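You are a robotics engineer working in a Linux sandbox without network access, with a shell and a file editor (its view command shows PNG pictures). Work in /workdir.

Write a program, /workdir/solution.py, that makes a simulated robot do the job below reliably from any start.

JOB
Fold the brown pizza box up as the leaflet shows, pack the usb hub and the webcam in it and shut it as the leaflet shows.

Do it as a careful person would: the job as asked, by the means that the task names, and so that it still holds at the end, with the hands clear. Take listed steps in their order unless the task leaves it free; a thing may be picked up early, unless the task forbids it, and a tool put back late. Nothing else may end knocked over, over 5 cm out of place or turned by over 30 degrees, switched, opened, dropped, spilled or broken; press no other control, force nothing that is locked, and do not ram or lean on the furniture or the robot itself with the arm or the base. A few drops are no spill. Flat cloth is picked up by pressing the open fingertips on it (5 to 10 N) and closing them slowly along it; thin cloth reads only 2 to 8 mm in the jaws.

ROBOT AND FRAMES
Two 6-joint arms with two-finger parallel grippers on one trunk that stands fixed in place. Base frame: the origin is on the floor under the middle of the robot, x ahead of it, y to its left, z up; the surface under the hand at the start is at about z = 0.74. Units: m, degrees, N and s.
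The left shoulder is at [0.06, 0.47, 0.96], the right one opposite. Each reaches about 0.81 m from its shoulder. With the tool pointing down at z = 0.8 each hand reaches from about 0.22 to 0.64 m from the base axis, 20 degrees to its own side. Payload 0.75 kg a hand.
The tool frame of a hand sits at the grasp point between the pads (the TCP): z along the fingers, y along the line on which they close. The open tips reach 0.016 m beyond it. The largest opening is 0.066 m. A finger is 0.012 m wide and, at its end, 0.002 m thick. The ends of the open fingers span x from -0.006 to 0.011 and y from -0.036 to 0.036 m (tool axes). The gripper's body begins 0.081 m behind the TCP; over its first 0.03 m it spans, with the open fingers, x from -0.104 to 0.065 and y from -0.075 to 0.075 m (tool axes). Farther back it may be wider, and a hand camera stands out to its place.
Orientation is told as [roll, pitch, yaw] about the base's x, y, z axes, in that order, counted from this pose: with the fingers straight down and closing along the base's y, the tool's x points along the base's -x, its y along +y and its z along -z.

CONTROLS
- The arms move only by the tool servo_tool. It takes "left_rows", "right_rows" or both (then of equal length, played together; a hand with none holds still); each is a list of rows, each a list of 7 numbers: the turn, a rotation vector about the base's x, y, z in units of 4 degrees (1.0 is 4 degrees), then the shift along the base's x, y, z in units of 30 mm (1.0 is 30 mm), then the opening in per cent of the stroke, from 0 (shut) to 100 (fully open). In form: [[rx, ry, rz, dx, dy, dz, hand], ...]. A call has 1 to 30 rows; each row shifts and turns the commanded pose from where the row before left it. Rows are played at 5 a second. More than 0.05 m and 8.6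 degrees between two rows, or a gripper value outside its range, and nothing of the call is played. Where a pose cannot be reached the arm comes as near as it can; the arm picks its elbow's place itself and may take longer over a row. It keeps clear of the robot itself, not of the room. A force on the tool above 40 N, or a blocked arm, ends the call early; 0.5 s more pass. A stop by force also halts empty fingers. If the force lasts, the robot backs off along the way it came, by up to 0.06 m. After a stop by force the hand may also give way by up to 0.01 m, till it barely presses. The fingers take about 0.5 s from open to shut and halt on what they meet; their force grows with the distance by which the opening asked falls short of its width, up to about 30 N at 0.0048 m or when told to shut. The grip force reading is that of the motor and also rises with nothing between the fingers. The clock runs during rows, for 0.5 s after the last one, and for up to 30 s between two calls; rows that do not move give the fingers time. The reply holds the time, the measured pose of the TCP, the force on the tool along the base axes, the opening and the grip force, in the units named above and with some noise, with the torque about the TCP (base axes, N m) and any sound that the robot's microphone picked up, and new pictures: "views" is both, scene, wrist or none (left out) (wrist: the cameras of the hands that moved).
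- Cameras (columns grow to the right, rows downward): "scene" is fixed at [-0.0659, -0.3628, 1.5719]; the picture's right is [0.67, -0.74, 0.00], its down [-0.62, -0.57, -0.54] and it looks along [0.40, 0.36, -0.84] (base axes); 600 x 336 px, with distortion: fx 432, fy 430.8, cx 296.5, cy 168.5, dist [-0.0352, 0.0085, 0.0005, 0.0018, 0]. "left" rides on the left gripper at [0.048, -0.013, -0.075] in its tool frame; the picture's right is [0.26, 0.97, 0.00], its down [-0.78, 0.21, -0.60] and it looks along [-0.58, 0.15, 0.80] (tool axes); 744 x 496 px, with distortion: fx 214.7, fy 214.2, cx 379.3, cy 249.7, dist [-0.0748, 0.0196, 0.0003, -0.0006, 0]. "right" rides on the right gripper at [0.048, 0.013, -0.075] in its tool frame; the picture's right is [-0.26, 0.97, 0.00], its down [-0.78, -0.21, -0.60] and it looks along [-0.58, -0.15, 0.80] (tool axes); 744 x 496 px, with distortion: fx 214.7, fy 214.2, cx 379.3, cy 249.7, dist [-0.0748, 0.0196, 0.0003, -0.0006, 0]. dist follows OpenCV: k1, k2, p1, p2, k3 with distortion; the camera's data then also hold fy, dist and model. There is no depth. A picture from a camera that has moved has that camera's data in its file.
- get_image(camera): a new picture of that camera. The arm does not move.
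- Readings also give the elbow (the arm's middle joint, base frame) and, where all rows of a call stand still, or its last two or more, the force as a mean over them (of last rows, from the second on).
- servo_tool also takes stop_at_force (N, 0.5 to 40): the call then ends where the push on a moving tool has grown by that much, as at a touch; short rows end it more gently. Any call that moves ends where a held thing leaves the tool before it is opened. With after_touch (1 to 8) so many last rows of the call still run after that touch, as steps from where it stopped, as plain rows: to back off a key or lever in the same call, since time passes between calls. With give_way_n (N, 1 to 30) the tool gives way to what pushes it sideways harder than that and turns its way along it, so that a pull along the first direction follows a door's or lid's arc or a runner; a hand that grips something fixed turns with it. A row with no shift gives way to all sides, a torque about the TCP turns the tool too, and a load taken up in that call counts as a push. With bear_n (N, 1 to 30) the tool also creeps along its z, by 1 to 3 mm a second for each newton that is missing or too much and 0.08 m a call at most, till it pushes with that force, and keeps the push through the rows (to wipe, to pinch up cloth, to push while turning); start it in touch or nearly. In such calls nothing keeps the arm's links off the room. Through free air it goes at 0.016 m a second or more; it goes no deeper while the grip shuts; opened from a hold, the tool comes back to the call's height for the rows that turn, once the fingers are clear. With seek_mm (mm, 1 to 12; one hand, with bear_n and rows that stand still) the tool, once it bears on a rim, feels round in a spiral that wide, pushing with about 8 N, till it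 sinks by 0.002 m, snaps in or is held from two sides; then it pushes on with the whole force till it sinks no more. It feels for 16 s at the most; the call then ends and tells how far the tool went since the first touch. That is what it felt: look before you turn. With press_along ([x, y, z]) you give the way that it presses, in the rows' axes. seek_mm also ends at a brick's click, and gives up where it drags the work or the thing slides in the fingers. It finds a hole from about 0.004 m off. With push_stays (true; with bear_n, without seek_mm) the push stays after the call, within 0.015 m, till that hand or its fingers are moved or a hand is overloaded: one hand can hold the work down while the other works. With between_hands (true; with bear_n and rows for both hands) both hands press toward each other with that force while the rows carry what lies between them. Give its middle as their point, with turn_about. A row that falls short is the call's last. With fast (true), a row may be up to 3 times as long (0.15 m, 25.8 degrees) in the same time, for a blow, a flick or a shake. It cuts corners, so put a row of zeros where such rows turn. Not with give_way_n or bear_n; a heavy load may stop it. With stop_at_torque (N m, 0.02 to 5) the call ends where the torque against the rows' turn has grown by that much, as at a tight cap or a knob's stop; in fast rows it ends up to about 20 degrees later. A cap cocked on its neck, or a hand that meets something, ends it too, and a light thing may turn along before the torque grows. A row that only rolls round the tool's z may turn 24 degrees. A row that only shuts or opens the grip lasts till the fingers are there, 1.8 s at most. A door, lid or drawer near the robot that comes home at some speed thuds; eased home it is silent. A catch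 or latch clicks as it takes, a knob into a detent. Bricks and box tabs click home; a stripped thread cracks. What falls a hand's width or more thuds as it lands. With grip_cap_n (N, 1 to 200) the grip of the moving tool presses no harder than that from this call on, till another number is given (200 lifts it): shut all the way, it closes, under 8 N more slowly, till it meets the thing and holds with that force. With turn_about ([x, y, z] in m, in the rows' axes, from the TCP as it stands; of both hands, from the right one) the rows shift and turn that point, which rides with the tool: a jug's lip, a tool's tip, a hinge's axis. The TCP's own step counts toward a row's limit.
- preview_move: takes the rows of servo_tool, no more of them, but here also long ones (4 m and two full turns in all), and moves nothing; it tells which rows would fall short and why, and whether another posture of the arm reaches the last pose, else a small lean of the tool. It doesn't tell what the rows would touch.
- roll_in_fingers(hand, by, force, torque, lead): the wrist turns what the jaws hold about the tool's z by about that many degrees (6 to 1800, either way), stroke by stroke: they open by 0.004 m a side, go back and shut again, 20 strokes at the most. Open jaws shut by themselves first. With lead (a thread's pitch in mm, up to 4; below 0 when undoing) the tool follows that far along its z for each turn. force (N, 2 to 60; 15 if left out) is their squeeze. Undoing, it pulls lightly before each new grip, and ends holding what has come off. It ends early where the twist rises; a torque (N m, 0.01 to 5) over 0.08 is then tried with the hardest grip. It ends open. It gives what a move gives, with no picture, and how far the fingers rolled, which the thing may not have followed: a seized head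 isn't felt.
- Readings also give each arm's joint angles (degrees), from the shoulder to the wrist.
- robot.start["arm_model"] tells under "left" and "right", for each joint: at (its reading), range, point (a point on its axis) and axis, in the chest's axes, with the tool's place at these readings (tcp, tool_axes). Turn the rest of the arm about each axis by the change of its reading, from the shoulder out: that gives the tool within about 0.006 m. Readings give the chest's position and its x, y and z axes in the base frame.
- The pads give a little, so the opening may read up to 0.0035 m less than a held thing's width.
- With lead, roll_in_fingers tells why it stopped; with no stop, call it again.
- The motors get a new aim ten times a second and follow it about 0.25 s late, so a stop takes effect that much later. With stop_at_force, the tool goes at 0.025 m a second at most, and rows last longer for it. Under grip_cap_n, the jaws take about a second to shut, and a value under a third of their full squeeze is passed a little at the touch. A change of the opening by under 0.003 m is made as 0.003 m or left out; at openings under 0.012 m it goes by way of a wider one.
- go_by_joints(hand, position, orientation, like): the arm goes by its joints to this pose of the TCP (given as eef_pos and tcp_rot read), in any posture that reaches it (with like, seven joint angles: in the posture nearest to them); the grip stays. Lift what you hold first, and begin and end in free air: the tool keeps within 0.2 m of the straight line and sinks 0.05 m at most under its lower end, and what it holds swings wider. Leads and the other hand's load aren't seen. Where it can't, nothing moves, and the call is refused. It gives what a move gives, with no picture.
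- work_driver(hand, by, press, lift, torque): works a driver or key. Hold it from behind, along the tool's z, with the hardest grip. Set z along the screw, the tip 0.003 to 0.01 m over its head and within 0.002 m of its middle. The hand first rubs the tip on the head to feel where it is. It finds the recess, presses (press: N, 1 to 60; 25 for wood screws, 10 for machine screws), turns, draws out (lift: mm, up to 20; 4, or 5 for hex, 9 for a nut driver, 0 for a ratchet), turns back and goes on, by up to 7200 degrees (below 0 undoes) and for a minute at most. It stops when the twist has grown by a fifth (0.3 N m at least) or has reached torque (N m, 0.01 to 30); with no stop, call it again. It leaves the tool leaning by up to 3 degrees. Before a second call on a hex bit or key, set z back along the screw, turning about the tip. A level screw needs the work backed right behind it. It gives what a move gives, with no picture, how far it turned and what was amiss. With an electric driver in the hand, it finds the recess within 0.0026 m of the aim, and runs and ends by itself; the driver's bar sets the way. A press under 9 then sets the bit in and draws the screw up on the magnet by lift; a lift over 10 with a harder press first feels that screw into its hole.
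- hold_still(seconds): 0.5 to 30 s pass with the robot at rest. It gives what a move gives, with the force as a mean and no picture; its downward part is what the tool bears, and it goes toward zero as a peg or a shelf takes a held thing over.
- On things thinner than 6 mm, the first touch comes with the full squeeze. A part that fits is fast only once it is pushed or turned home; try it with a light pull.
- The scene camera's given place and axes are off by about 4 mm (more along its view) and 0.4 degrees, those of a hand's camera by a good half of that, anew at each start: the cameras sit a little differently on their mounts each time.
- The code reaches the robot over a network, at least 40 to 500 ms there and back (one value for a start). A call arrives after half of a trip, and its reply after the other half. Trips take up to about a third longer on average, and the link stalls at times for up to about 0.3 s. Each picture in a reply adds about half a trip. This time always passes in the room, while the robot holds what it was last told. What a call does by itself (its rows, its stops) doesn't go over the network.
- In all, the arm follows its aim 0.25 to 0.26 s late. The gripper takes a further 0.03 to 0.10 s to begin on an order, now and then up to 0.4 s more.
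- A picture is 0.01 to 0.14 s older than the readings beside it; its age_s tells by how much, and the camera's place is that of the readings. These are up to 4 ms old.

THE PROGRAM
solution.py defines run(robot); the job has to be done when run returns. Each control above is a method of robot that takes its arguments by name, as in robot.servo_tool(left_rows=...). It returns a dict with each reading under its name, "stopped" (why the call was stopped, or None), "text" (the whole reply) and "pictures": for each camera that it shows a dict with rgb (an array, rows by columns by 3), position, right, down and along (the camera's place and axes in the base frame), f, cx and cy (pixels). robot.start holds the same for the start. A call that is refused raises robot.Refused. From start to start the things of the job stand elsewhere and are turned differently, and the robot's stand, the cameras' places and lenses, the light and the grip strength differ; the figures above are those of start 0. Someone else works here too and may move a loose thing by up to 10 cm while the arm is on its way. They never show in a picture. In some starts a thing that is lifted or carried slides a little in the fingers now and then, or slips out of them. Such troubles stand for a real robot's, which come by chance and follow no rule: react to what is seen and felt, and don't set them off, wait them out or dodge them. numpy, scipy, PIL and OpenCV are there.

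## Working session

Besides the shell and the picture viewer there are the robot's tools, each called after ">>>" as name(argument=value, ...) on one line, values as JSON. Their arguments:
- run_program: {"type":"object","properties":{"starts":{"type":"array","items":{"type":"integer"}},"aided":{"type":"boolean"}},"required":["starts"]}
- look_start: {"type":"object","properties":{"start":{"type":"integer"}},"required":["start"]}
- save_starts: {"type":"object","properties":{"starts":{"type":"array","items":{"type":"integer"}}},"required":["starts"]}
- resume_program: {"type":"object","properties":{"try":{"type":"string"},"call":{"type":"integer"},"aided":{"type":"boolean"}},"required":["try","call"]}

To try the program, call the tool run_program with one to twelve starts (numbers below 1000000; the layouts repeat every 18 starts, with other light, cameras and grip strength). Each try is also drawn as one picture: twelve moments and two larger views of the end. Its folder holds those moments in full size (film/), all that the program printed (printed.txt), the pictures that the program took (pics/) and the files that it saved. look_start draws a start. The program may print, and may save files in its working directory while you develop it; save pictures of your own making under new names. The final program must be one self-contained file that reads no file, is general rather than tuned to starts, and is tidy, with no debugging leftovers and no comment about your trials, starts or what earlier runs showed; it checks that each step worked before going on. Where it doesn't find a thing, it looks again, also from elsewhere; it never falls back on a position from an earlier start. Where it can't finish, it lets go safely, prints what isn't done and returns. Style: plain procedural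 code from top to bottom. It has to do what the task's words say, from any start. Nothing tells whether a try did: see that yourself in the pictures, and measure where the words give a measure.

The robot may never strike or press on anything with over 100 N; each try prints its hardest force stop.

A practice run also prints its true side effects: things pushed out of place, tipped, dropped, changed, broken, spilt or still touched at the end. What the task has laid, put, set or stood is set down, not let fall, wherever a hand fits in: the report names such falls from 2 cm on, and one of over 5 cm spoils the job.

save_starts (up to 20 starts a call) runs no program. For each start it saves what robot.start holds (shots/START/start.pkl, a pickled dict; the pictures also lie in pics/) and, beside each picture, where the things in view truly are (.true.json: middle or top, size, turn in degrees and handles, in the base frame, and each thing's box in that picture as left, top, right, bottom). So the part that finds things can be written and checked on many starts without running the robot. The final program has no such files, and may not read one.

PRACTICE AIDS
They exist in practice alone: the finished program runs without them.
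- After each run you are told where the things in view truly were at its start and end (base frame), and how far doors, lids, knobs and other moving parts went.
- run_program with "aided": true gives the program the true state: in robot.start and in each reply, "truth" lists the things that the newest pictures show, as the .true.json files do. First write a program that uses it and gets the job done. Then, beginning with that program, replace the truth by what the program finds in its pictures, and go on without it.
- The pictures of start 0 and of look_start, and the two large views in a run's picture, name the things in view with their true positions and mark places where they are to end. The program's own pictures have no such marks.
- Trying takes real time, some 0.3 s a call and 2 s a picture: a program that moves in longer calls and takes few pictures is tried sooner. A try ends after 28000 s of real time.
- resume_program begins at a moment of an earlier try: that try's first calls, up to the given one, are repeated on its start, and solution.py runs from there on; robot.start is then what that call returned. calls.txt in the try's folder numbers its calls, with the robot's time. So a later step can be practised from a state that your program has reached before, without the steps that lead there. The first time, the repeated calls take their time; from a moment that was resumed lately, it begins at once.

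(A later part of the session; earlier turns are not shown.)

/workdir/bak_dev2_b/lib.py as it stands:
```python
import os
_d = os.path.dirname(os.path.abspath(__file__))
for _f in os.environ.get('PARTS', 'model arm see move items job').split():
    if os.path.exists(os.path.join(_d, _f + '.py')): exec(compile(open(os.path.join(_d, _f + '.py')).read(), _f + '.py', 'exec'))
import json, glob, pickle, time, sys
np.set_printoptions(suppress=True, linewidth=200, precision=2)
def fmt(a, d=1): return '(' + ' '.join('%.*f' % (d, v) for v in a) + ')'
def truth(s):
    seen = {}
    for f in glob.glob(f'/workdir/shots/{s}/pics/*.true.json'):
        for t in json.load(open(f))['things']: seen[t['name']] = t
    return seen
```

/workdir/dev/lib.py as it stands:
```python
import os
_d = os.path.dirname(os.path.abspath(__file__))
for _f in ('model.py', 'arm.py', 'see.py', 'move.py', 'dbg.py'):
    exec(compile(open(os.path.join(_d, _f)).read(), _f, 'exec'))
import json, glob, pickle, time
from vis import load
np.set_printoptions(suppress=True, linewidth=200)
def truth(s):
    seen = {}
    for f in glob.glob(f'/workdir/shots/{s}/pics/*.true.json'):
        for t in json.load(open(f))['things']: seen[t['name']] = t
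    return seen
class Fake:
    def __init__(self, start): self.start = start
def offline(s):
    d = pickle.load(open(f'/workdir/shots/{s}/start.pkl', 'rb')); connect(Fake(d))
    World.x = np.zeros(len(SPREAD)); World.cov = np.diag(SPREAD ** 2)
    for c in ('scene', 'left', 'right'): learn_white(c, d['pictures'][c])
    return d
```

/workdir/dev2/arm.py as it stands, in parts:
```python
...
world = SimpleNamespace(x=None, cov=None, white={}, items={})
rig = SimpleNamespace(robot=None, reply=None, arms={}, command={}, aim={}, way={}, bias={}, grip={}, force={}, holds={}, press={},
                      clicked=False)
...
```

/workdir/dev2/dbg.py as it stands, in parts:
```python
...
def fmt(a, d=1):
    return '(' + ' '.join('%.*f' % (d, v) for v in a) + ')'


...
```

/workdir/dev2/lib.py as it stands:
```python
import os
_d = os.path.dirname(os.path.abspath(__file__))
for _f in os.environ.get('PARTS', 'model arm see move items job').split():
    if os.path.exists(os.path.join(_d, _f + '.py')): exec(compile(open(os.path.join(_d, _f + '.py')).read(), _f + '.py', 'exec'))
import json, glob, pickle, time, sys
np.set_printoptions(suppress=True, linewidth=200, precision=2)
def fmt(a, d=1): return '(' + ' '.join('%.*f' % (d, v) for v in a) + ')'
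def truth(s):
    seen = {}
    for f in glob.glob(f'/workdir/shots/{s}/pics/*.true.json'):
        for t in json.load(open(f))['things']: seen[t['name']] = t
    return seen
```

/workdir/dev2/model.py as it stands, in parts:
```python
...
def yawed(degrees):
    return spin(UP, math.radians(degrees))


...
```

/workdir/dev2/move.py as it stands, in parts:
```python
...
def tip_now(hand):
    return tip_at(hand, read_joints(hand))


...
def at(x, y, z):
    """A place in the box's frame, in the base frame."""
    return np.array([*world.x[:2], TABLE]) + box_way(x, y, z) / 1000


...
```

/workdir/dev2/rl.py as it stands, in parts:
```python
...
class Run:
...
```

>>> run_program(starts=[2,9,10,11,13,17], aided=true)

```text
start 2: the program ran to its end; ended at 717 s after 248 calls; force stops 4, the hardest at 40 N; side effects: none; picture: runs/070_start2/film.png
truly, at the start (base frame, m): brown pizza box middle [0.356, 0.144, 0.741], turned 30.0 degrees; usb hub middle [0.488, -0.127, 0.748], turned 148.0 degrees; brown pizza box inside top [0.355, 0.145, 0.743], turned 30.0 degrees; webcam middle [0.315, -0.104, 0.749], turned -5.0 degrees; brown pizza box right back ear middle [0.395, 0.29, 0.741], turned to 0.0 degrees (shut 90.0, open 0.0); brown pizza box right side middle [0.449, 0.197, 0.741], turned to -0.0 degrees (shut 90.0, open 0.0); brown pizza box back wall middle [0.302, 0.237, 0.741], turned to -0.0 degrees (shut 90.0, open 0.0); brown pizza box right lid wing middle [0.334, 0.376, 0.741], turned to 0.0 degrees (shut 90.0, open 0.0); brown pizza box right front ear middle [0.502, 0.104, 0.741], turned to -0.0 degrees (shut 90.0, open 0.0); memory module middle [0.388, -0.298, 0.769], turned -90.0 degrees; brown pizza box lid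 middle [0.252, 0.325, 0.741], turned to -0.0 degrees (shut 90.0, open 0.0); wireless card middle [0.325, -0.32, 0.77], turned -90.0 degrees; brown pizza box left front ear middle [0.316, -0.003, 0.741], turned to -0.0 degrees (shut 90.0, open 0.0); brown pizza box front wall middle [0.409, 0.051, 0.741], turned to -0.0 degrees (shut 90.0, open 0.0); memory module middle [0.388, -0.342, 0.769], turned -90.0 degrees; brown pizza box left back ear middle [0.21, 0.183, 0.741], turned to 0.0 degrees (shut 90.0, open 0.0)
truly, at the end (base frame, m): brown pizza box middle [0.366, 0.056, 0.742], turned 1.0 degrees; usb hub middle [0.525, -0.135, 0.748], turned -180.0 degrees; brown pizza box inside top [0.366, 0.058, 0.743], turned 1.0 degrees; webcam middle [0.308, -0.165, 0.749], turned 1.0 degrees; brown pizza box wall top middle [0.367, -0.023, 0.793], turned to 81.9 degrees (shut 90.0, open 0.0); brown pizza box lid flap middle [0.36, 0.361, 0.748], turned to 18.1 degrees (shut 90.0, open 0.0); brown pizza box inner wall middle [0.367, -0.019, 0.768], turned to 97.2 degrees (shut 90.0, open 0.0); brown pizza box front wall middle [0.367, -0.026, 0.767], turned to 89.5 degrees (shut 90.0, open 0.0); brown pizza box lid middle [0.362, 0.265, 0.741], turned to 0.0 degrees (shut 90.0, open 0.0); brown pizza box left side middle [0.284, 0.055, 0.767], turned to 88.9 degrees (shut 90.0, open 0.0); brown pizza box right side middle [0.447, 0.057, 0.767], turned to 89.3 degrees (shut 90.0, open 0.0); brown pizza box right lid wing middle [0.459, 0.27, 0.742], turned to 0.2 degrees (shut 90.0, open 0.0); brown pizza box left lid wing middle [0.265, 0.267, 0.742], turned to 0.2 degrees (shut 90.0, open 0.0); brown pizza box left back ear middle [0.311, 0.134, 0.768], turned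 to 88.9 degrees (shut 90.0, open 0.0); brown pizza box right back ear middle [0.418, 0.137, 0.767], turned to 85.3 degrees (shut 90.0, open 0.0); brown pizza box back wall middle [0.364, 0.163, 0.742], turned to -0.0 degrees (shut 90.0, open 0.0)
truly, parts that move: brown pizza box right back ear turns from 90 (shut) to 0 (open) degrees: 0 at the start, -34.6 to 156.7 on the way, 85.3 at the end; brown pizza box right side turns from 90 (shut) to 0 (open) degrees: -0 at the start, -0 to 148.3 on the way, 89.3 at the end; brown pizza box back wall turns from 90 (shut) to 0 (open) degrees: -0 at the start, -1.1 to 0.3 on the way, -0 at the end; brown pizza box right lid wing turns from 90 (shut) to 0 (open) degrees: 0 at the start, 0 to 0.2 on the way, 0.2 at the end; brown pizza box right front ear turns from 90 (shut) to 0 (open) degrees: -0 at the start, -34.6 to 161.3 on the way, 90.1 at the end; brown pizza box lid turns from 90 (shut) to 0 (open) degrees: -0 at the start, -0.4 to 0.1 on the way, 0 at the end; brown pizza box left front ear turns from 90 (shut) to 0 (open) degrees: -0 at the start, -27.5 to 152.5 on the way, 90.2 at the end; brown pizza box front wall turns from 90 (shut) to 0 (open) degrees: -0 at the start, -0.3 to 90.5 on the way, 89.5 at the end
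0 survey #0-4 
1 make_room #4-28 
!! #38 TROUBLE a move was cut short: out of reach @ persist/raise_sides/place_blank/swing_blank/go_both/play
!! #57 TROUBLE a move was cut short: out of reach @ persist/raise_sides/place_blank/swing_blank/go_both/play
 ! #97 L37 slide box (379 99 -0) TRUE (379 103 741 3 0)
2 raise_sid #28-116 side+ 89/88 side- 87/87 pries 3
3 tuck_fron #116-129 fear+ 88/88 fear- 83/84
!! #139 TROUBLE a move was cut short: stopped in row 7 (right hand): the force on the tool passed its limit at 40 N  @ persist/fold_front/raise_front/go/play
4 fold_fron #129-175 front 89/90 inner 98/99 pries 2
5 tuck_back #175-191 bear+ 85/86 bear- 90/89
!! #200 TROUBLE a move was cut short: stopped in row 8 (left hand): the force on the tool passed its limit at 40 N ( @ persist/raise_lid/lift_lid/go/play
!! #221 TROUBLE a move was cut short: stopped in row 11 (left hand): the force on the tool passed its limit at 40 N  @ persist/raise_lid/lift_lid/go/play
!! #242 TROUBLE a move was cut short: stopped in row 10 (left hand): the force on the tool passed its limit at 40 N  @ persist/raise_lid/lift_lid/go/play
Stopped, because a move was cut short: stopped in row 10 (left hand): the force on the tool passed its limit at 40 N (the readings are from after the stop); the commanded pose is now the measured one. Not done: raise the lid; pack the usb hub and the webcam; fold the wings and the flap; shut the lid.
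cpu 67 of 94

start 9: the program ran to its end; ended at 864 s after 253 calls; force stops 2, the hardest at 42 N; side effects: none; picture: runs/070_start9/film.png
truly, at the start (base frame, m): brown pizza box middle [0.425, 0.123, 0.741], turned 15.0 degrees; usb hub middle [0.604, -0.237, 0.748], turned -11.0 degrees; brown pizza box inside top [0.425, 0.125, 0.743], turned 15.0 degrees; webcam middle [0.383, -0.26, 0.749], turned 84.0 degrees; memory module middle [0.438, -0.348, 0.769], turned -90.0 degrees; wireless card middle [0.375, -0.37, 0.77], turned -90.0 degrees; brown pizza box left side middle [0.322, 0.095, 0.741], turned to -0.0 degrees (shut 90.0, open 0.0); memory module middle [0.438, -0.392, 0.769], turned -90.0 degrees; brown pizza box left back ear middle [0.294, 0.198, 0.741], turned to 0.0 degrees (shut 90.0, open 0.0); hard disk middle [0.555, -0.348, 0.789], turned -90.0 degrees; brown pizza box left front ear middle [0.35, -0.009, 0.741], turned to -0.0 degrees (shut 90.0, open 0.0); slotted holder middle [0.487, -0.37, 0.754], turned -90.0 degrees; hard disk middle [0.555, -0.392, 0.789], turned -90.0 degrees; brown pizza box inner wall middle [0.468, -0.036, 0.741], turned to -0.0 degrees (shut 90.0, open 0.0); brown pizza box back wall middle [0.397, 0.227, 0.741], turned to -0.0 degrees (shut 90.0, open 0.0); brown pizza box wall top middle [0.461, -0.008, 0.741], turned to -0.0 degrees (shut 90.0, open 0.0)
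truly, at the end (base frame, m): brown pizza box inside top [0.356, 0.049, 0.743], turned 0.0 degrees; wireless card middle [0.375, -0.37, 0.77], turned -90.0 degrees; memory module middle [0.438, -0.348, 0.769], turned -90.0 degrees; brown pizza box wall top middle [0.356, -0.032, 0.793], turned to 82.6 degrees (shut 90.0, open 0.0); memory module middle [0.438, -0.392, 0.769], turned -90.0 degrees; brown pizza box left front ear middle [0.303, -0.031, 0.767], turned to 89.6 degrees (shut 90.0, open 0.0); brown pizza box front wall middle [0.356, -0.035, 0.767], turned to 89.5 degrees (shut 90.0, open 0.0); brown pizza box inner wall middle [0.356, -0.028, 0.768], turned to 96.5 degrees (shut 90.0, open 0.0); brown pizza box lid flap middle [0.356, -0.023, 0.765], turned to 85.1 degrees (shut 90.0, open 0.0); slotted holder middle [0.487, -0.37, 0.754], turned -90.0 degrees; hard disk middle [0.555, -0.348, 0.789], turned -90.0 degrees; heat sink middle [0.367, -0.49, 0.753], turned -90.0 degrees; hard disk middle [0.555, -0.392, 0.789], turned -90.0 degrees; brown pizza box lid middle [0.356, 0.054, 0.789], turned to 94.7 degrees (shut 90.0, open 0.0); brown pizza box left side middle [0.274, 0.047, 0.767], turned to 89.7 degrees (shut 90.0, open 0.0); brown pizza box left lid wing middle [0.28, 0.052, 0.769], turned to 91.2 degrees (shut 90.0, open 0.0)
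truly, parts that move: brown pizza box left side turns from 90 (shut) to 0 (open) degrees: -0 at the start, -0 to 146.9 on the way, 89.7 at the end; brown pizza box left back ear turns from 90 (shut) to 0 (open) degrees: 0 at the start, -28.1 to 164.6 on the way, 90.3 at the end; brown pizza box left front ear turns from 90 (shut) to 0 (open) degrees: -0 at the start, -28.1 to 158.5 on the way, 89.6 at the end; brown pizza box inner wall turns from 90 (shut) to 0 (open) degrees: -0 at the start, -0 to 109.6 on the way, 96.5 at the end; brown pizza box back wall turns from 90 (shut) to 0 (open) degrees: -0 at the start, -0.2 to 90.6 on the way, 87.7 at the end; brown pizza box wall top turns from 90 (shut) to 0 (open) degrees: -0 at the start, -0.2 to 97.2 on the way, 82.6 at the end; brown pizza box front wall turns from 90 (shut) to 0 (open) degrees: -0 at the start, -0.2 to 90.5 on the way, 89.5 at the end; brown pizza box right front ear turns from 90 (shut) to 0 (open) degrees: -0 at the start, -45.6 to 161.4 on the way, 90.1 at the end
0 survey #0-4 
1 make_room #4-6 
!! #16 TROUBLE a move was cut short: out of reach @ persist/raise_sides/place_blank/swing_blank/go_both/play
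 ! #57 L26 slide side+ 89 T74~
2 raise_sid #6-78 side+ 88/76 side- 88/88 pries 3
3 tuck_fron #78-91 fear+ 86/88 fear- 86/86
4 fold_fron #91-114 front 89/90 inner 98/98 pries 1
5 tuck_back #114-130 bear+ 88/88 bear- 90/91
!! #139 TROUBLE a move was cut short: stopped in row 10 (left hand): the force on the tool passed its limit at 42 N  @ persist/raise_lid/lift_lid/go/play
6 raise_lid #130-171 back 36/7 lid 1/-0 pries 2
7 pack #171-190 
8 fold_wing #190-232 back 35/34 lid 31/32 wing+ 93/92 wing- 93/92 flap 62/61
 ! #240 L85 tuck_flap flap 66 T48
9 shut_lid #232-252 back 86/88 lid 95/95 flap 91/85
The box is folded, packed and shut.
cpu 123 of 150

start 10: the program ran to its end; ended at 479 s after 161 calls; force stops 4, the hardest at 46 N; side effects: none; picture: runs/070_start10/film.png
truly, at the start (base frame, m): brown pizza box middle [0.277, 0.1, 0.741], turned 5.0 degrees; usb hub middle [0.457, -0.242, 0.748], turned -176.0 degrees; brown pizza box inside top [0.277, 0.102, 0.743], turned 5.0 degrees; webcam middle [0.341, -0.176, 0.749], turned 90.0 degrees; hard disk middle [0.405, -0.348, 0.789], turned -90.0 degrees; brown pizza box inner wall middle [0.291, -0.064, 0.741], turned to -0.0 degrees (shut 90.0, open 0.0); brown pizza box wall top middle [0.288, -0.036, 0.741], turned to -0.0 degrees (shut 90.0, open 0.0); memory module middle [0.288, -0.348, 0.769], turned -90.0 degrees; hard disk middle [0.405, -0.392, 0.789], turned -90.0 degrees; brown pizza box right front ear middle [0.393, 0.002, 0.741], turned to -0.0 degrees (shut 90.0, open 0.0); brown pizza box right side middle [0.384, 0.109, 0.741], turned to -0.0 degrees (shut 90.0, open 0.0); brown pizza box front wall middle [0.286, -0.007, 0.741], turned to -0.0 degrees (shut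 90.0, open 0.0); slotted holder middle [0.337, -0.37, 0.754], turned -90.0 degrees; memory module middle [0.288, -0.392, 0.769], turned -90.0 degrees; brown pizza box right back ear middle [0.375, 0.215, 0.741], turned to 0.0 degrees (shut 90.0, open 0.0); brown pizza box back wall middle [0.268, 0.207, 0.741], turned to -0.0 degrees (shut 90.0, open 0.0)
truly, at the end (base frame, m): brown pizza box middle [0.351, 0.094, 0.742], turned -1.0 degrees; usb hub middle [0.457, -0.242, 0.748], turned -176.0 degrees; brown pizza box inside top [0.351, 0.096, 0.743], turned -1.0 degrees; webcam middle [0.52, -0.106, 0.749], turned -3.0 degrees; brown pizza box left back ear middle [0.259, 0.201, 0.766], turned to -24.6 degrees (shut 90.0, open 0.0); brown pizza box back wall middle [0.354, 0.202, 0.742], turned to 0.0 degrees (shut 90.0, open 0.0); brown pizza box right back ear middle [0.443, 0.198, 0.766], turned to -12.7 degrees (shut 90.0, open 0.0); brown pizza box inner wall middle [0.347, -0.07, 0.746], turned to 8.7 degrees (shut 90.0, open 0.0); brown pizza box left side middle [0.268, 0.096, 0.767], turned to 87.4 degrees (shut 90.0, open 0.0); brown pizza box wall top middle [0.348, -0.042, 0.742], turned to 0.5 degrees (shut 90.0, open 0.0); brown pizza box right front ear middle [0.404, 0.013, 0.769], turned to 86.2 degrees (shut 90.0, open 0.0); brown pizza box right side middle [0.435, 0.093, 0.767], turned to 85.1 degrees (shut 90.0, open 0.0); brown pizza box front wall middle [0.349, -0.013, 0.742], turned to -0.0 degrees (shut 90.0, open 0.0); brown pizza box lid middle [0.356, 0.304, 0.742], turned to -0.1 degrees (shut 90.0, open 0.0); brown pizza box left front ear middle [0.296, 0.016, 0.768], turned to 87.4 degrees (shut 90.0, open 0.0); brown pizza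 box left lid wing middle [0.259, 0.309, 0.742], turned to 0.0 degrees (shut 90.0, open 0.0)
truly, parts that move: brown pizza box inner wall turns from 90 (shut) to 0 (open) degrees: -0 at the start, -0.2 to 28.6 on the way, 8.7 at the end; brown pizza box wall top turns from 90 (shut) to 0 (open) degrees: -0 at the start, -0 to 11 on the way, 0.5 at the end; brown pizza box right front ear turns from 90 (shut) to 0 (open) degrees: -0 at the start, -27.9 to 157.6 on the way, 86.2 at the end; brown pizza box right side turns from 90 (shut) to 0 (open) degrees: -0 at the start, -0 to 146.8 on the way, 85.1 at the end; brown pizza box front wall turns from 90 (shut) to 0 (open) degrees: -0 at the start, -0.3 to 0.6 on the way, -0 at the end; brown pizza box right back ear turns from 90 (shut) to 0 (open) degrees: 0 at the start, -27.9 to 0.4 on the way, -12.7 at the end; brown pizza box back wall turns from 90 (shut) to 0 (open) degrees: -0 at the start, -0.1 to 0.4 on the way, 0 at the end; brown pizza box left side turns from 90 (shut) to 0 (open) degrees: -0 at the start, -0 to 151.1 on the way, 87.4 at the end
0 survey #0-4 
1 make_room #4-17 
2 raise_sid #17-70 side+ 88/87 side- 88/90 pries 3
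!! #81 TROUBLE a move was cut short: stopped in row 7 (right hand): the force on the tool passed its limit at 46 N  @ persist/tuck_front_ears/tuck_ear/go/play
3 tuck_fron #70-99 fear+ 85/86 fear- 87/88
!! #109 TROUBLE a move was cut short: stopped in row 8 (right hand): the force on the tool passed its limit at 40 N  @ persist/fold_front/raise_front/go/play
!! #132 TROUBLE a move was cut short: stopped in row 8 (right hand): the force on the tool passed its limit at 40 N  @ persist/fold_front/raise_front/go/play
!! #155 TROUBLE a move was cut short: stopped in row 7 (right hand): the force on the tool passed its limit at 40 N  @ persist/fold_front/raise_front/go/play
Stopped, because a move was cut short: stopped in row 7 (right hand): the force on the tool passed its limit at 40 N (the readings are from after the stop); the commanded pose is now the measured one. Not done: fold the front wall; tuck the back ears in; raise the lid; pack the usb hub and the webcam; fold the wings and the flap; shut the lid.
cpu 53 of 72

start 11: the program ran to its end; ended at 515 s after 182 calls; force stops 3, the hardest at 40 N; side effects: none; picture: runs/070_start11/film.png
truly, at the start (base frame, m): brown pizza box middle [0.4, 0.076, 0.741], turned 19.0 degrees; usb hub middle [0.366, -0.26, 0.748], turned -6.0 degrees; brown pizza box inside top [0.4, 0.078, 0.743], turned 19.0 degrees; webcam middle [0.541, -0.183, 0.749], turned 93.0 degrees; memory module middle [0.388, -0.348, 0.769], turned -90.0 degrees; brown pizza box left side middle [0.299, 0.042, 0.741], turned to -0.0 degrees (shut 90.0, open 0.0); hard disk middle [0.505, -0.348, 0.789], turned -90.0 degrees; brown pizza box left back ear middle [0.265, 0.143, 0.741], turned to 0.0 degrees (shut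 90.0, open 0.0); brown pizza box back wall middle [0.366, 0.178, 0.741], turned to -0.0 degrees (shut 90.0, open 0.0); wireless card middle [0.325, -0.37, 0.77], turned -90.0 degrees; memory module middle [0.388, -0.392, 0.769], turned -90.0 degrees; hard disk middle [0.505, -0.392, 0.789], turned -90.0 degrees; slotted holder middle [0.438, -0.37, 0.754], turned -90.0 degrees; brown pizza box left front ear middle [0.333, -0.06, 0.741], turned to -0.0 degrees (shut 90.0, open 0.0); brown pizza box front wall middle [0.435, -0.026, 0.741], turned to -0.0 degrees (shut 90.0, open 0.0); brown pizza box right side middle [0.502, 0.11, 0.741], turned to -0.0 degrees (shut 90.0, open 0.0)
truly, at the end (base frame, m): brown pizza box middle [0.351, 0.087, 0.741], turned -2.0 degrees; usb hub middle [0.366, -0.26, 0.748], turned -6.0 degrees; brown pizza box inside top [0.351, 0.089, 0.743], turned -2.0 degrees; webcam middle [0.541, -0.183, 0.749], turned 93.0 degrees; brown pizza box left back ear middle [0.264, 0.196, 0.767], turned to -17.2 degrees (shut 90.0, open 0.0); brown pizza box back wall middle [0.355, 0.194, 0.741], turned to -0.0 degrees (shut 90.0, open 0.0); brown pizza box inner wall middle [0.344, -0.077, 0.747], turned to 11.2 degrees (shut 90.0, open 0.0); brown pizza box right back ear middle [0.445, 0.19, 0.766], turned to -13.0 degrees (shut 90.0, open 0.0); brown pizza box left side middle [0.269, 0.09, 0.767], turned to 88.5 degrees (shut 90.0, open 0.0); brown pizza box wall top middle [0.346, -0.049, 0.742], turned to 0.6 degrees (shut 90.0, open 0.0); brown pizza box right front ear middle [0.402, 0.005, 0.769], turned to 87.1 degrees (shut 90.0, open 0.0); brown pizza box right side middle [0.434, 0.084, 0.767], turned to 85.5 degrees (shut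 90.0, open 0.0); brown pizza box front wall middle [0.347, -0.02, 0.742], turned to 0.1 degrees (shut 90.0, open 0.0); brown pizza box lid middle [0.359, 0.296, 0.741], turned to 0.0 degrees (shut 90.0, open 0.0); brown pizza box left front ear middle [0.295, 0.007, 0.768], turned to 82.8 degrees (shut 90.0, open 0.0); brown pizza box left lid wing middle [0.262, 0.303, 0.742], turned to 0.0 degrees (shut 90.0, open 0.0)
truly, parts that move: brown pizza box left side turns from 90 (shut) to 0 (open) degrees: -0 at the start, -0 to 148.5 on the way, 88.5 at the end; brown pizza box left back ear turns from 90 (shut) to 0 (open) degrees: 0 at the start, -35.7 to 0.3 on the way, -17.2 at the end; brown pizza box back wall turns from 90 (shut) to 0 (open) degrees: -0 at the start, -0.4 to 0.4 on the way, -0 at the end; brown pizza box left front ear turns from 90 (shut) to 0 (open) degrees: -0 at the start, -35.7 to 151.9 on the way, 82.8 at the end; brown pizza box front wall turns from 90 (shut) to 0 (open) degrees: -0 at the start, -0.3 to 1 on the way, 0.1 at the end; brown pizza box right side turns from 90 (shut) to 0 (open) degrees: -0 at the start, -0 to 146.9 on the way, 85.5 at the end; brown pizza box inner wall turns from 90 (shut) to 0 (open) degrees: -0 at the start, -0 to 33.4 on the way, 11.2 at the end; brown pizza box wall top turns from 90 (shut) to 0 (open) degrees: -0 at the start, -0.4 to 11.1 on the way, 0.6 at the end
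0 survey #0-4 
1 make_room #4-6 
!! #17 TROUBLE a move was cut short: out of reach @ persist/raise_sides/place_blank/swing_blank/go_both/play
2 raise_sid #6-107 side+ 88/87 side- 89/89 pries 6
3 tuck_fron #107-120 fear+ 85/87 fear- 83/83
!! #130 TROUBLE a move was cut short: stopped in row 7 (right hand): the force on the tool passed its limit at 40 N  @ persist/fold_front/raise_front/go/play
!! #153 TROUBLE a move was cut short: stopped in row 8 (right hand): the force on the tool passed its limit at 40 N  @ persist/fold_front/raise_front/go/play
!! #176 TROUBLE a move was cut short: stopped in row 7 (right hand): the force on the tool passed its limit at 40 N  @ persist/fold_front/raise_front/go/play
Stopped, because a move was cut short: stopped in row 7 (right hand): the force on the tool passed its limit at 40 N (the readings are from after the stop); the commanded pose is now the measured one. Not done: fold the front wall; tuck the back ears in; raise the lid; pack the usb hub and the webcam; fold the wings and the flap; shut the lid.
cpu 49 of 67

start 13: the program ran to its end; ended at 475 s after 165 calls; force stops 3, the hardest at 40 N; side effects: none; picture: runs/070_start13/film.png
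truly, at the start (base frame, m): brown pizza box middle [0.385, 0.1, 0.741], turned -16.0 degrees; usb hub middle [0.546, -0.163, 0.748], turned 32.0 degrees; brown pizza box inside top [0.385, 0.102, 0.743], turned -16.0 degrees; webcam middle [0.409, -0.135, 0.749], turned -159.0 degrees; brown pizza box left side middle [0.282, 0.129, 0.741], turned to -0.0 degrees (shut 90.0, open 0.0); hard disk middle [0.455, -0.348, 0.789], turned -90.0 degrees; memory module middle [0.338, -0.348, 0.769], turned -90.0 degrees; brown pizza box left front ear middle [0.253, 0.025, 0.741], turned to -0.0 degrees (shut 90.0, open 0.0); brown pizza box front wall middle [0.356, -0.003, 0.741], turned to -0.0 degrees (shut 90.0, open 0.0); brown pizza box left back ear middle [0.31, 0.232, 0.741], turned to 0.0 degrees (shut 90.0, open 0.0); brown pizza box back wall middle [0.414, 0.203, 0.741], turned to -0.0 degrees (shut 90.0, open 0.0); brown pizza box wall top middle [0.348, -0.031, 0.741], turned to -0.0 degrees (shut 90.0, open 0.0); brown pizza box inner wall middle [0.341, -0.058, 0.741], turned to -0.0 degrees (shut 90.0, open 0.0); hard disk middle [0.455, -0.392, 0.789], turned -90.0 degrees; wireless card middle [0.275, -0.37, 0.77], turned -90.0 degrees; brown pizza box right side middle [0.488, 0.071, 0.741], turned to -0.0 degrees (shut 90.0, open 0.0)
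truly, at the end (base frame, m): brown pizza box middle [0.345, 0.088, 0.742], turned -2.0 degrees; usb hub middle [0.546, -0.163, 0.748], turned 32.0 degrees; brown pizza box inside top [0.345, 0.09, 0.743], turned -2.0 degrees; webcam middle [0.297, -0.174, 0.749], turned 180.0 degrees; brown pizza box left back ear middle [0.252, 0.195, 0.766], turned to -28.8 degrees (shut 90.0, open 0.0); brown pizza box back wall middle [0.349, 0.195, 0.742], turned to 0.1 degrees (shut 90.0, open 0.0); brown pizza box right back ear middle [0.439, 0.19, 0.766], turned to -13.2 degrees (shut 90.0, open 0.0); brown pizza box inner wall middle [0.338, -0.076, 0.746], turned to 9.6 degrees (shut 90.0, open 0.0); brown pizza box left side middle [0.262, 0.092, 0.767], turned to 87.2 degrees (shut 90.0, open 0.0); brown pizza box wall top middle [0.339, -0.048, 0.742], turned to 0.5 degrees (shut 90.0, open 0.0); brown pizza box right front ear middle [0.396, 0.005, 0.769], turned to 85.0 degrees (shut 90.0, open 0.0); brown pizza box right side middle [0.428, 0.085, 0.767], turned to 84.9 degrees (shut 90.0, open 0.0); brown pizza box lid middle [0.353, 0.297, 0.742], turned to -0.1 degrees (shut 90.0, open 0.0); brown pizza box front wall middle [0.34, -0.019, 0.742], turned to -0.0 degrees (shut 90.0, open 0.0); brown pizza box left front ear middle [0.288, 0.011, 0.768], turned to 88.5 degrees (shut 90.0, open 0.0); brown pizza box left lid wing middle [0.257, 0.304, 0.742], turned to 0.1 degrees (shut 90.0, open 0.0)
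truly, parts that move: brown pizza box left side turns from 90 (shut) to 0 (open) degrees: -0 at the start, -0 to 153.5 on the way, 87.2 at the end; brown pizza box left front ear turns from 90 (shut) to 0 (open) degrees: -0 at the start, -54.6 to 161.9 on the way, 88.5 at the end; brown pizza box front wall turns from 90 (shut) to 0 (open) degrees: -0 at the start, -0.3 to 0.4 on the way, -0 at the end; brown pizza box left back ear turns from 90 (shut) to 0 (open) degrees: 0 at the start, -54.6 to 0.2 on the way, -28.8 at the end; brown pizza box back wall turns from 90 (shut) to 0 (open) degrees: -0 at the start, -0.2 to 0.4 on the way, 0.1 at the end; brown pizza box wall top turns from 90 (shut) to 0 (open) degrees: -0 at the start, -0.2 to 10.9 on the way, 0.5 at the end; brown pizza box inner wall turns from 90 (shut) to 0 (open) degrees: -0 at the start, -0 to 29.5 on the way, 9.6 at the end; brown pizza box right side turns from 90 (shut) to 0 (open) degrees: -0 at the start, -0 to 147 on the way, 84.9 at the end
0 survey #0-4 
1 make_room #4-17 
2 raise_sid #17-71 side+ 88/87 side- 90/92 pries 2
!! #82 TROUBLE a move was cut short: out of reach @ persist/tuck_front_ears/tuck_ear/go/play
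3 tuck_fron #71-102 fear+ 84/84 fear- 88/89
!! #113 TROUBLE a move was cut short: stopped in row 8 (right hand): the force on the tool passed its limit at 40 N  @ persist/fold_front/raise_front/go/play
!! #136 TROUBLE a move was cut short: stopped in row 8 (right hand): the force on the tool passed its limit at 40 N  @ persist/fold_front/raise_front/go/play
!! #159 TROUBLE a move was cut short: stopped in row 8 (right hand): the force on the tool passed its limit at 40 N  @ persist/fold_front/raise_front/go/play
Stopped, because a move was cut short: stopped in row 8 (right hand): the force on the tool passed its limit at 40 N (the readings are from after the stop); the commanded pose is now the measured one. Not done: fold the front wall; tuck the back ears in; raise the lid; pack the usb hub and the webcam; fold the wings and the flap; shut the lid.
cpu 49 of 68

start 17: the program ran to its end; ended at 524 s after 191 calls; force stops 3, the hardest at 40 N; side effects: none; picture: runs/070_start17/film.png
truly, at the start (base frame, m): brown pizza box middle [0.442, 0.238, 0.741], turned 12.0 degrees; usb hub middle [0.47, -0.063, 0.748], turned -67.0 degrees; brown pizza box inside top [0.442, 0.24, 0.743], turned 12.0 degrees; webcam middle [0.289, -0.14, 0.749], turned 91.0 degrees; brown pizza box back wall middle [0.419, 0.343, 0.741], turned to -0.0 degrees (shut 90.0, open 0.0); brown pizza box lid middle [0.397, 0.443, 0.741], turned to 0.0 degrees (shut 90.0, open 0.0); brown pizza box left back ear middle [0.315, 0.32, 0.741], turned to 0.0 degrees (shut 90.0, open 0.0); brown pizza box left lid wing middle [0.302, 0.425, 0.741], turned to 0.0 degrees (shut 90.0, open 0.0); brown pizza box right back ear middle [0.524, 0.365, 0.741], turned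 to 0.0 degrees (shut 90.0, open 0.0); brown pizza box right lid wing middle [0.491, 0.466, 0.741], turned to 0.0 degrees (shut 90.0, open 0.0); brown pizza box left side middle [0.337, 0.215, 0.741], turned to -0.0 degrees (shut 90.0, open 0.0); brown pizza box lid flap middle [0.377, 0.538, 0.741], turned to 0.0 degrees (shut 90.0, open 0.0); brown pizza box right side middle [0.547, 0.261, 0.741], turned to -0.0 degrees (shut 90.0, open 0.0); brown pizza box front wall middle [0.465, 0.133, 0.741], turned to -0.0 degrees (shut 90.0, open 0.0); brown pizza box left front ear middle [0.361, 0.11, 0.741], turned to -0.0 degrees (shut 90.0, open 0.0); brown pizza box right front ear middle [0.57, 0.156, 0.741], turned to -0.0 degrees (shut 90.0, open 0.0)
truly, at the end (base frame, m): brown pizza box middle [0.353, 0.097, 0.741], turned -1.0 degrees; usb hub middle [0.414, -0.174, 0.748], turned -179.0 degrees; brown pizza box inside top [0.353, 0.099, 0.743], turned -1.0 degrees; webcam middle [0.519, -0.152, 0.749], turned 1.0 degrees; brown pizza box left back ear middle [0.266, 0.205, 0.767], turned to -13.7 degrees (shut 90.0, open 0.0); brown pizza box back wall middle [0.356, 0.204, 0.741], turned to 0.0 degrees (shut 90.0, open 0.0); brown pizza box right back ear middle [0.446, 0.201, 0.766], turned to -12.6 degrees (shut 90.0, open 0.0); brown pizza box inner wall middle [0.349, -0.067, 0.743], turned to -1.4 degrees (shut 90.0, open 0.0); brown pizza box left side middle [0.27, 0.099, 0.767], turned to 87.6 degrees (shut 90.0, open 0.0); brown pizza box wall top middle [0.349, -0.039, 0.742], turned to 3.8 degrees (shut 90.0, open 0.0); brown pizza box right front ear middle [0.406, 0.016, 0.77], turned to 87.9 degrees (shut 90.0, open 0.0); brown pizza box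 right side middle [0.437, 0.095, 0.767], turned to 84.4 degrees (shut 90.0, open 0.0); brown pizza box front wall middle [0.35, -0.01, 0.741], turned to -0.0 degrees (shut 90.0, open 0.0); brown pizza box lid middle [0.358, 0.306, 0.741], turned to -0.0 degrees (shut 90.0, open 0.0); brown pizza box left front ear middle [0.297, 0.018, 0.768], turned to 85.3 degrees (shut 90.0, open 0.0); memory module middle [0.388, -0.248, 0.769], turned -90.0 degrees
truly, parts that move: brown pizza box back wall turns from 90 (shut) to 0 (open) degrees: -0 at the start, -0.4 to 0.4 on the way, 0 at the end; brown pizza box lid turns from 90 (shut) to 0 (open) degrees: 0 at the start, -0.4 to 0 on the way, -0 at the end; brown pizza box left back ear turns from 90 (shut) to 0 (open) degrees: 0 at the start, -29.1 to 0.6 on the way, -13.7 at the end; brown pizza box left lid wing turns from 90 (shut) to 0 (open) degrees: 0 at the start, 0 to 0.2 on the way, 0.1 at the end; brown pizza box right back ear turns from 90 (shut) to 0 (open) degrees: 0 at the start, -27.9 to 0.5 on the way, -12.6 at the end; brown pizza box right lid wing turns from 90 (shut) to 0 (open) degrees: 0 at the start, 0 to 0.2 on the way, 0.2 at the end; brown pizza box left side turns from 90 (shut) to 0 (open) degrees: -0 at the start, -0 to 147.1 on the way, 87.6 at the end; brown pizza box lid flap turns from 90 (shut) to 0 (open) degrees: 0 at the start, 0 to 0 on the way, 0 at the end
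0 survey #0-4 
1 make_room #4-29 
!! #41 TROUBLE a move was cut short: out of reach @ persist/raise_sides/place_blank/swing_blank/go_both/play
2 raise_sid #29-113 side+ 89/87 side- 88/88 pries 5
3 tuck_fron #113-128 fear+ 84/88 fear- 85/86
!! #139 TROUBLE a move was cut short: stopped in row 7 (right hand): the force on the tool passed its limit at 40 N  @ persist/fold_front/raise_front/go/play
!! #162 TROUBLE a move was cut short: stopped in row 8 (right hand): the force on the tool passed its limit at 40 N  @ persist/fold_front/raise_front/go/play
!! #185 TROUBLE a move was cut short: stopped in row 8 (right hand): the force on the tool passed its limit at 40 N  @ persist/fold_front/raise_front/go/play
Stopped, because a move was cut short: stopped in row 8 (right hand): the force on the tool passed its limit at 40 N (the readings are from after the stop); the commanded pose is now the measured one. Not done: fold the front wall; tuck the back ears in; raise the lid; pack the usb hub and the webcam; fold the wings and the flap; shut the lid.
cpu 43 of 66
```

```bash
cd /workdir/dev2; python3 rl.py 070_start11 127 130; python3 rl.py 070_start11 14 17; python3 - <<'E'
import sys; sys.path.insert(0,'/workdir/dev2')
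from rl import *
for n,c in (('070_start11',17),('070_start13',82),('070_start17',41)):
    R=Run(n); e=[e for e in R.log if e['kind']=='move' and e['call']==c][0]
    print(n,[l[:330] for l in e['reply']['text'].split('\n') if 'reach' in l], e['reply']['left_joint angles'], e['reply']['right_joint angles'])
E
python3 rl.py 070_start10 78 81;  python3 rl.py 070_start13 79 82
```

```text
#127 front/start_fold/pry 374 r tip(0 -157 15) off(0 -1 0) rot(0.5 0.7 -0.9) F(4 2 16)/(0 0 -12) w51.4 
#128 front/start_fold/pry 378 r tip(1 -165 53) off(1 -1 -2) rot(-0.2 0.7 -0.0) F(1 1 -4)/(0 0 0) w65.8 
   L54 r 0.98/43 box(352 89 -2)(353 84 -2 0) 
#129 ld_front/raise_front 380 r tip(10 -183 40) off(0 6 2) rot(1.2 -0.3 0.8) F(6 6 -6)/(0 0 0) w45.8 
#130 ld_front/raise_front 382 r tip(10 -170 12) off(0 -122 -98) rot(0.3 1.0 -0.8) F(1 2 0)/(0 0 0) w45.8 stopped in row 7 (right hand): the force on the tool passed 
#14 ce_blank/swing_blank 34 l tip(31 69 5) off(-2 6 2) rot(0.7 0.5 0.7) F(-4 8 22)/(0 0 -13) w53.0 r tip(-34 -158 4) off(-4 -2 -0) rot(-0.1 -0.3 0.3) F(10 0 9)/(-5 1 -11) w53.9 
   L11 lr 0.78/183 box(327 97 14)(324 95 14 0) 
#15 ce_blank/swing_blank 37 l tip(34 68 5) off(-1 7 1) rot(0.7 0.7 0.7) F(-7 11 25)/(0 0 -13) w53.0 r tip(-54 -150 5) off(-6 -2 0) rot(0.0 -0.3 0.7) F(8 0 7)/(-5 2 -11) w53.9 
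   L12 lr 0.74/199 box(324 97 12)(323 94 12 0) 
#16 ce_blank/swing_blank 40 l tip(35 69 5) off(0 7 1) rot(0.9 0.2 0.6) F(-5 10 23)/(0 0 -13) w52.9 r tip(-77 -138 5) off(-7 -2 0) rot(-0.2 -0.6 1.6) F(8 -2 6)/(-5 3 -11) w53.6 
   L13 lr 0.64/235 box(322 97 10)(321 93 10 0) 
#17 ce_blank/swing_blank 42 l tip(34 71 5) off(0 7 2) rot(0.9 0.5 8.0) F(-5 10 25)/(0 0 -13) w52.7 r tip(-70 -141 5) off(18 -19 0) rot(-0.3 -0.6 9.2) F(5 -4 5)/(-5 3 -11) w53.6 
070_start11 ["right hand out of reach, approached as far as the arm can: row 2 (row 2: the arm would meet the robot's body; short by 0.004 m and 1.0 degrees)"] [40.6, 30.6, 0.0, 110.5, 21.7, 36.2, -78.7] [58.1, 31.5, 0.0, 112.4, 36.8, 16.8, -65.0]
070_start13 ["right hand out of reach, approached as far as the arm can: row 6 (row 6: the arm would meet the robot's body; short by 0.009 m and 0.0 degrees)"] [31.5, 31.2, 0.0, 124.9, 90.6, 36.4, -139.6] [62.0, 32.0, 0.0, 108.2, 37.8, 20.2, -67.8]
070_start17 ["right hand out of reach, approached as far as the arm can: row 3 (row 3: the arm would meet the robot's body; short by 0.003 m and 1.0 degrees)"] [40.1, 33.6, 0.0, 104.2, 21.2, 42.1, -85.7] [59.2, 31.0, 0.0, 112.9, 36.5, 12.7, -46.1]
#78 _front_ears/tuck_ear 234 r tip(61 -33 20) off(-4 5 4) rot(0.8 0.4 1.9) F(-3 -7 3)/(0 0 0) w0.0 
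#79 _front_ears/tuck_ear 240 r tip(69 -50 67) off(0 -0 -3) rot(0.0 0.1 0.2) F(-0 2 -6)/(0 0 0) w49.9 
   L32 r 0.86/109 box(356 87 -1)(351 89 0 0) side+ 88/85 fear+ 86/86 fear- -11/-24
#80 ears/tuck_ear/aim_at 244 r tip(-68 -142 77) off(2 3 10) rot(0.8 -0.5 0.7) F(5 6 -4)/(0 0 0) w65.9 
   L33 r 0.71/187 box(355 87 -1)(351 89 0 0) fear- -12/-24
   L34 r 0.85/187 box(355 87 -1)(351 89 0 0) fear- -22/-24
#81 _front_ears/tuck_ear 248 r tip(-78 -120 36) off(-12 -83 19) rot(3.1 -24.0 -0.3) F(3 6 -4)/(0 0 0) w65.9 stopped in row 7 (right hand): the force on the tool passed 
#79 _front_ears/tuck_ear 229 r tip(60 -32 21) off(-5 6 5) rot(1.3 0.2 1.4) F(-4 -8 4)/(0 0 0) w0.0 
#80 _front_ears/tuck_ear 235 r tip(69 -50 67) off(0 0 -3) rot(0.1 -0.0 -0.0) F(0 1 -5)/(0 0 0) w49.8 
   L36 r 0.89/110 box(354 91 -2)(344 90 -2 0) side+ 87/85 fear+ 83/85 fear- -14/-29
#81 ears/tuck_ear/aim_at 239 r tip(-71 -141 75) off(2 3 8) rot(1.1 -0.4 0.3) F(5 8 -4)/(0 0 0) w66.0 
   L37 r 0.79/185 box(353 91 -3)(344 91 -2 0) fear- -14/-29
   L38 r 0.91/183 box(353 91 -3)(344 91 -2 0) fear- -27/-29
#82 _front_ears/tuck_ear 243 r tip(-85 -117 21) off(-20 -79 4) rot(2.0 -24.3 -0.1) F(-2 -6 3)/(0 0 0) w66.0 
```

```bash
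cd /workdir/dev2; cat > /tmp/t10.py <<'E'
import sys; sys.path.insert(0,'/workdir/dev2')
from rl import *
for name in sys.argv[1:]:
    R=Run(name); print(name); o=''
    for e in R.log:
        if 'place_blank' not in e['where'] and 'swing' not in e['where']: continue
        if e['kind']=='move':
            rig.reply=e['reply']; world.x=e['x']; B=yawed(world.x[2]).T; o+='\n #%d %s'%(e['call'],e['where'].split('/')[-1][:5])
            for h,v in e['hands'].items():
                if v['force'][2]<-1: o+=' %s%s F%s/%.0f'%(h[0],fmt(B@(tip_now(h)[0]-at(0,0,0))*1000,0),fmt(B@e['reply'][h+'_contact_force'],0),v['force'][2])
        elif e['kind']=='look' and 'box' in e['truth']: o+=' T%s'%fmt(np.array(e['truth']['box'])[[0,1,3]]*(1000,1000,1),0)
    print('\n'.join(l for l in o.split('\n') if 'F(' in l)[:1500])
E
python3 /tmp/t10.py 070_start13 070_start9 070_start2
```

```text
070_start13
 #19 hold_ l(-2 57 5) F(-8 5 22)/-12 T(385 100 -16)
 #20 slide l(-67 31 5) F(9 -1 7)/-10 T(330 88 -13)
 #21 slide l(-16 58 5) F(8 -5 2)/-10
 #23 hold_ r(29 -166 5) F(-3 -8 24)/-12 T(328 90 -13)
 #24 swing l(-15 63 5) F(4 -1 5)/-10 r(62 -160 5) F(-10 -6 15)/-8 T(335 92 -8)
 #25 swing l(-13 63 5) F(4 0 4)/-10 r(61 -162 5) F(-12 -7 18)/-8 T(339 93 -4)
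070_start9
 #8 hold_ l(43 56 6) F(-5 6 21)/-12 T(425 123 15)
 #9 slide l(-57 50 5) F(5 -1 8)/-11 T(347 95 13)
 #10 slide l(15 62 5) F(8 -7 7)/-11 T(338 97 12)
 #11 slide l(21 60 6) F(6 -7 5)/-11
 #13 hold_ r(-2 -167 4) F(-2 -2 18)/-12 T(337 98 12)
 #14 swing l(20 64 5) F(-8 10 22)/-11 r(-35 -160 4) F(8 -1 9)/-12 T(332 100 8)
 #15 swing l(24 63 5) F(-9 13 25)/-11 r(-50 -153 5) F(8 -1 7)/-12 T(331 100 6)
 #16 swing l(24 65 5) F(-3 8 23)/-11 r(-68 -142 4) F(8 0 6)/-12
 #56 hold_ l(44 55 5) F(-2 3 24)/-12 T(336 100 6)
 #57 slide l(99 41 5) F(-11 4 18)/-9 T(385 96 0)
 #58 slide l(42 57 5) F(-1 -0 19)/-9
070_start2
 #30 hold_ l(44 57 4) F(-1 4 20)/-12 T(356 144 30)
 #31 slide l(-5 29 4) F(5 8 19)/-12 T(326 97 26)
 #32 slide l(42 58 4) F(2 -9 8)/-12
 #34 hold_ r(-0 -166 4) F(2 -0 18)/-12 T(325 98 26)
 #35 swing l(40 62 4) F(-4 7 20)/-12 r(-32 -158 5) F(12 -1 9)/-12 T(318 98 22)
 #36 swing l(42 61 4) F(-5 11 25)/-12 r(-46 -154 5) F(11 -2 9)/-12 T(316 98 20)
 #37 swing l(43 62 4) F(-5 10 24)/-12 r(-67 -143 5) F(11 -1 7)/-12 T(314 98 17)
 #38 swing l(43 65 4) F(-4 9 24)/-12 r(-81 -132 5) F(9 -0 6)/-12
 #50 hold_ l(45 55 4) F(-2 4 19)/-12 T(308 98 13)
 #51 slide l(83 43 3) F(-9 5 16)/-13 T(344 96 11)
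 #52 slide l(46 55 3) F(0 -3 17)/-13
 #54 hold_ r(0 -167 5) F(-9 -8 24)/-12 T(344 96 11)
 #55 swing l(46 59 3) F(-5 7 20)/-13 r(-31 -154 6) F(10 1 8)/-8 T(342 98 9)
 #56 swing l(47 60 3) F(-7 10 21)/-13 r(-54 -143 5) F(8 0 6)/-8 T(340 99 7)
 #57 swing l(48 61 4) F(-8 8 21)/-13 r(-75 -131 5) F(8 1 7)/-8
```

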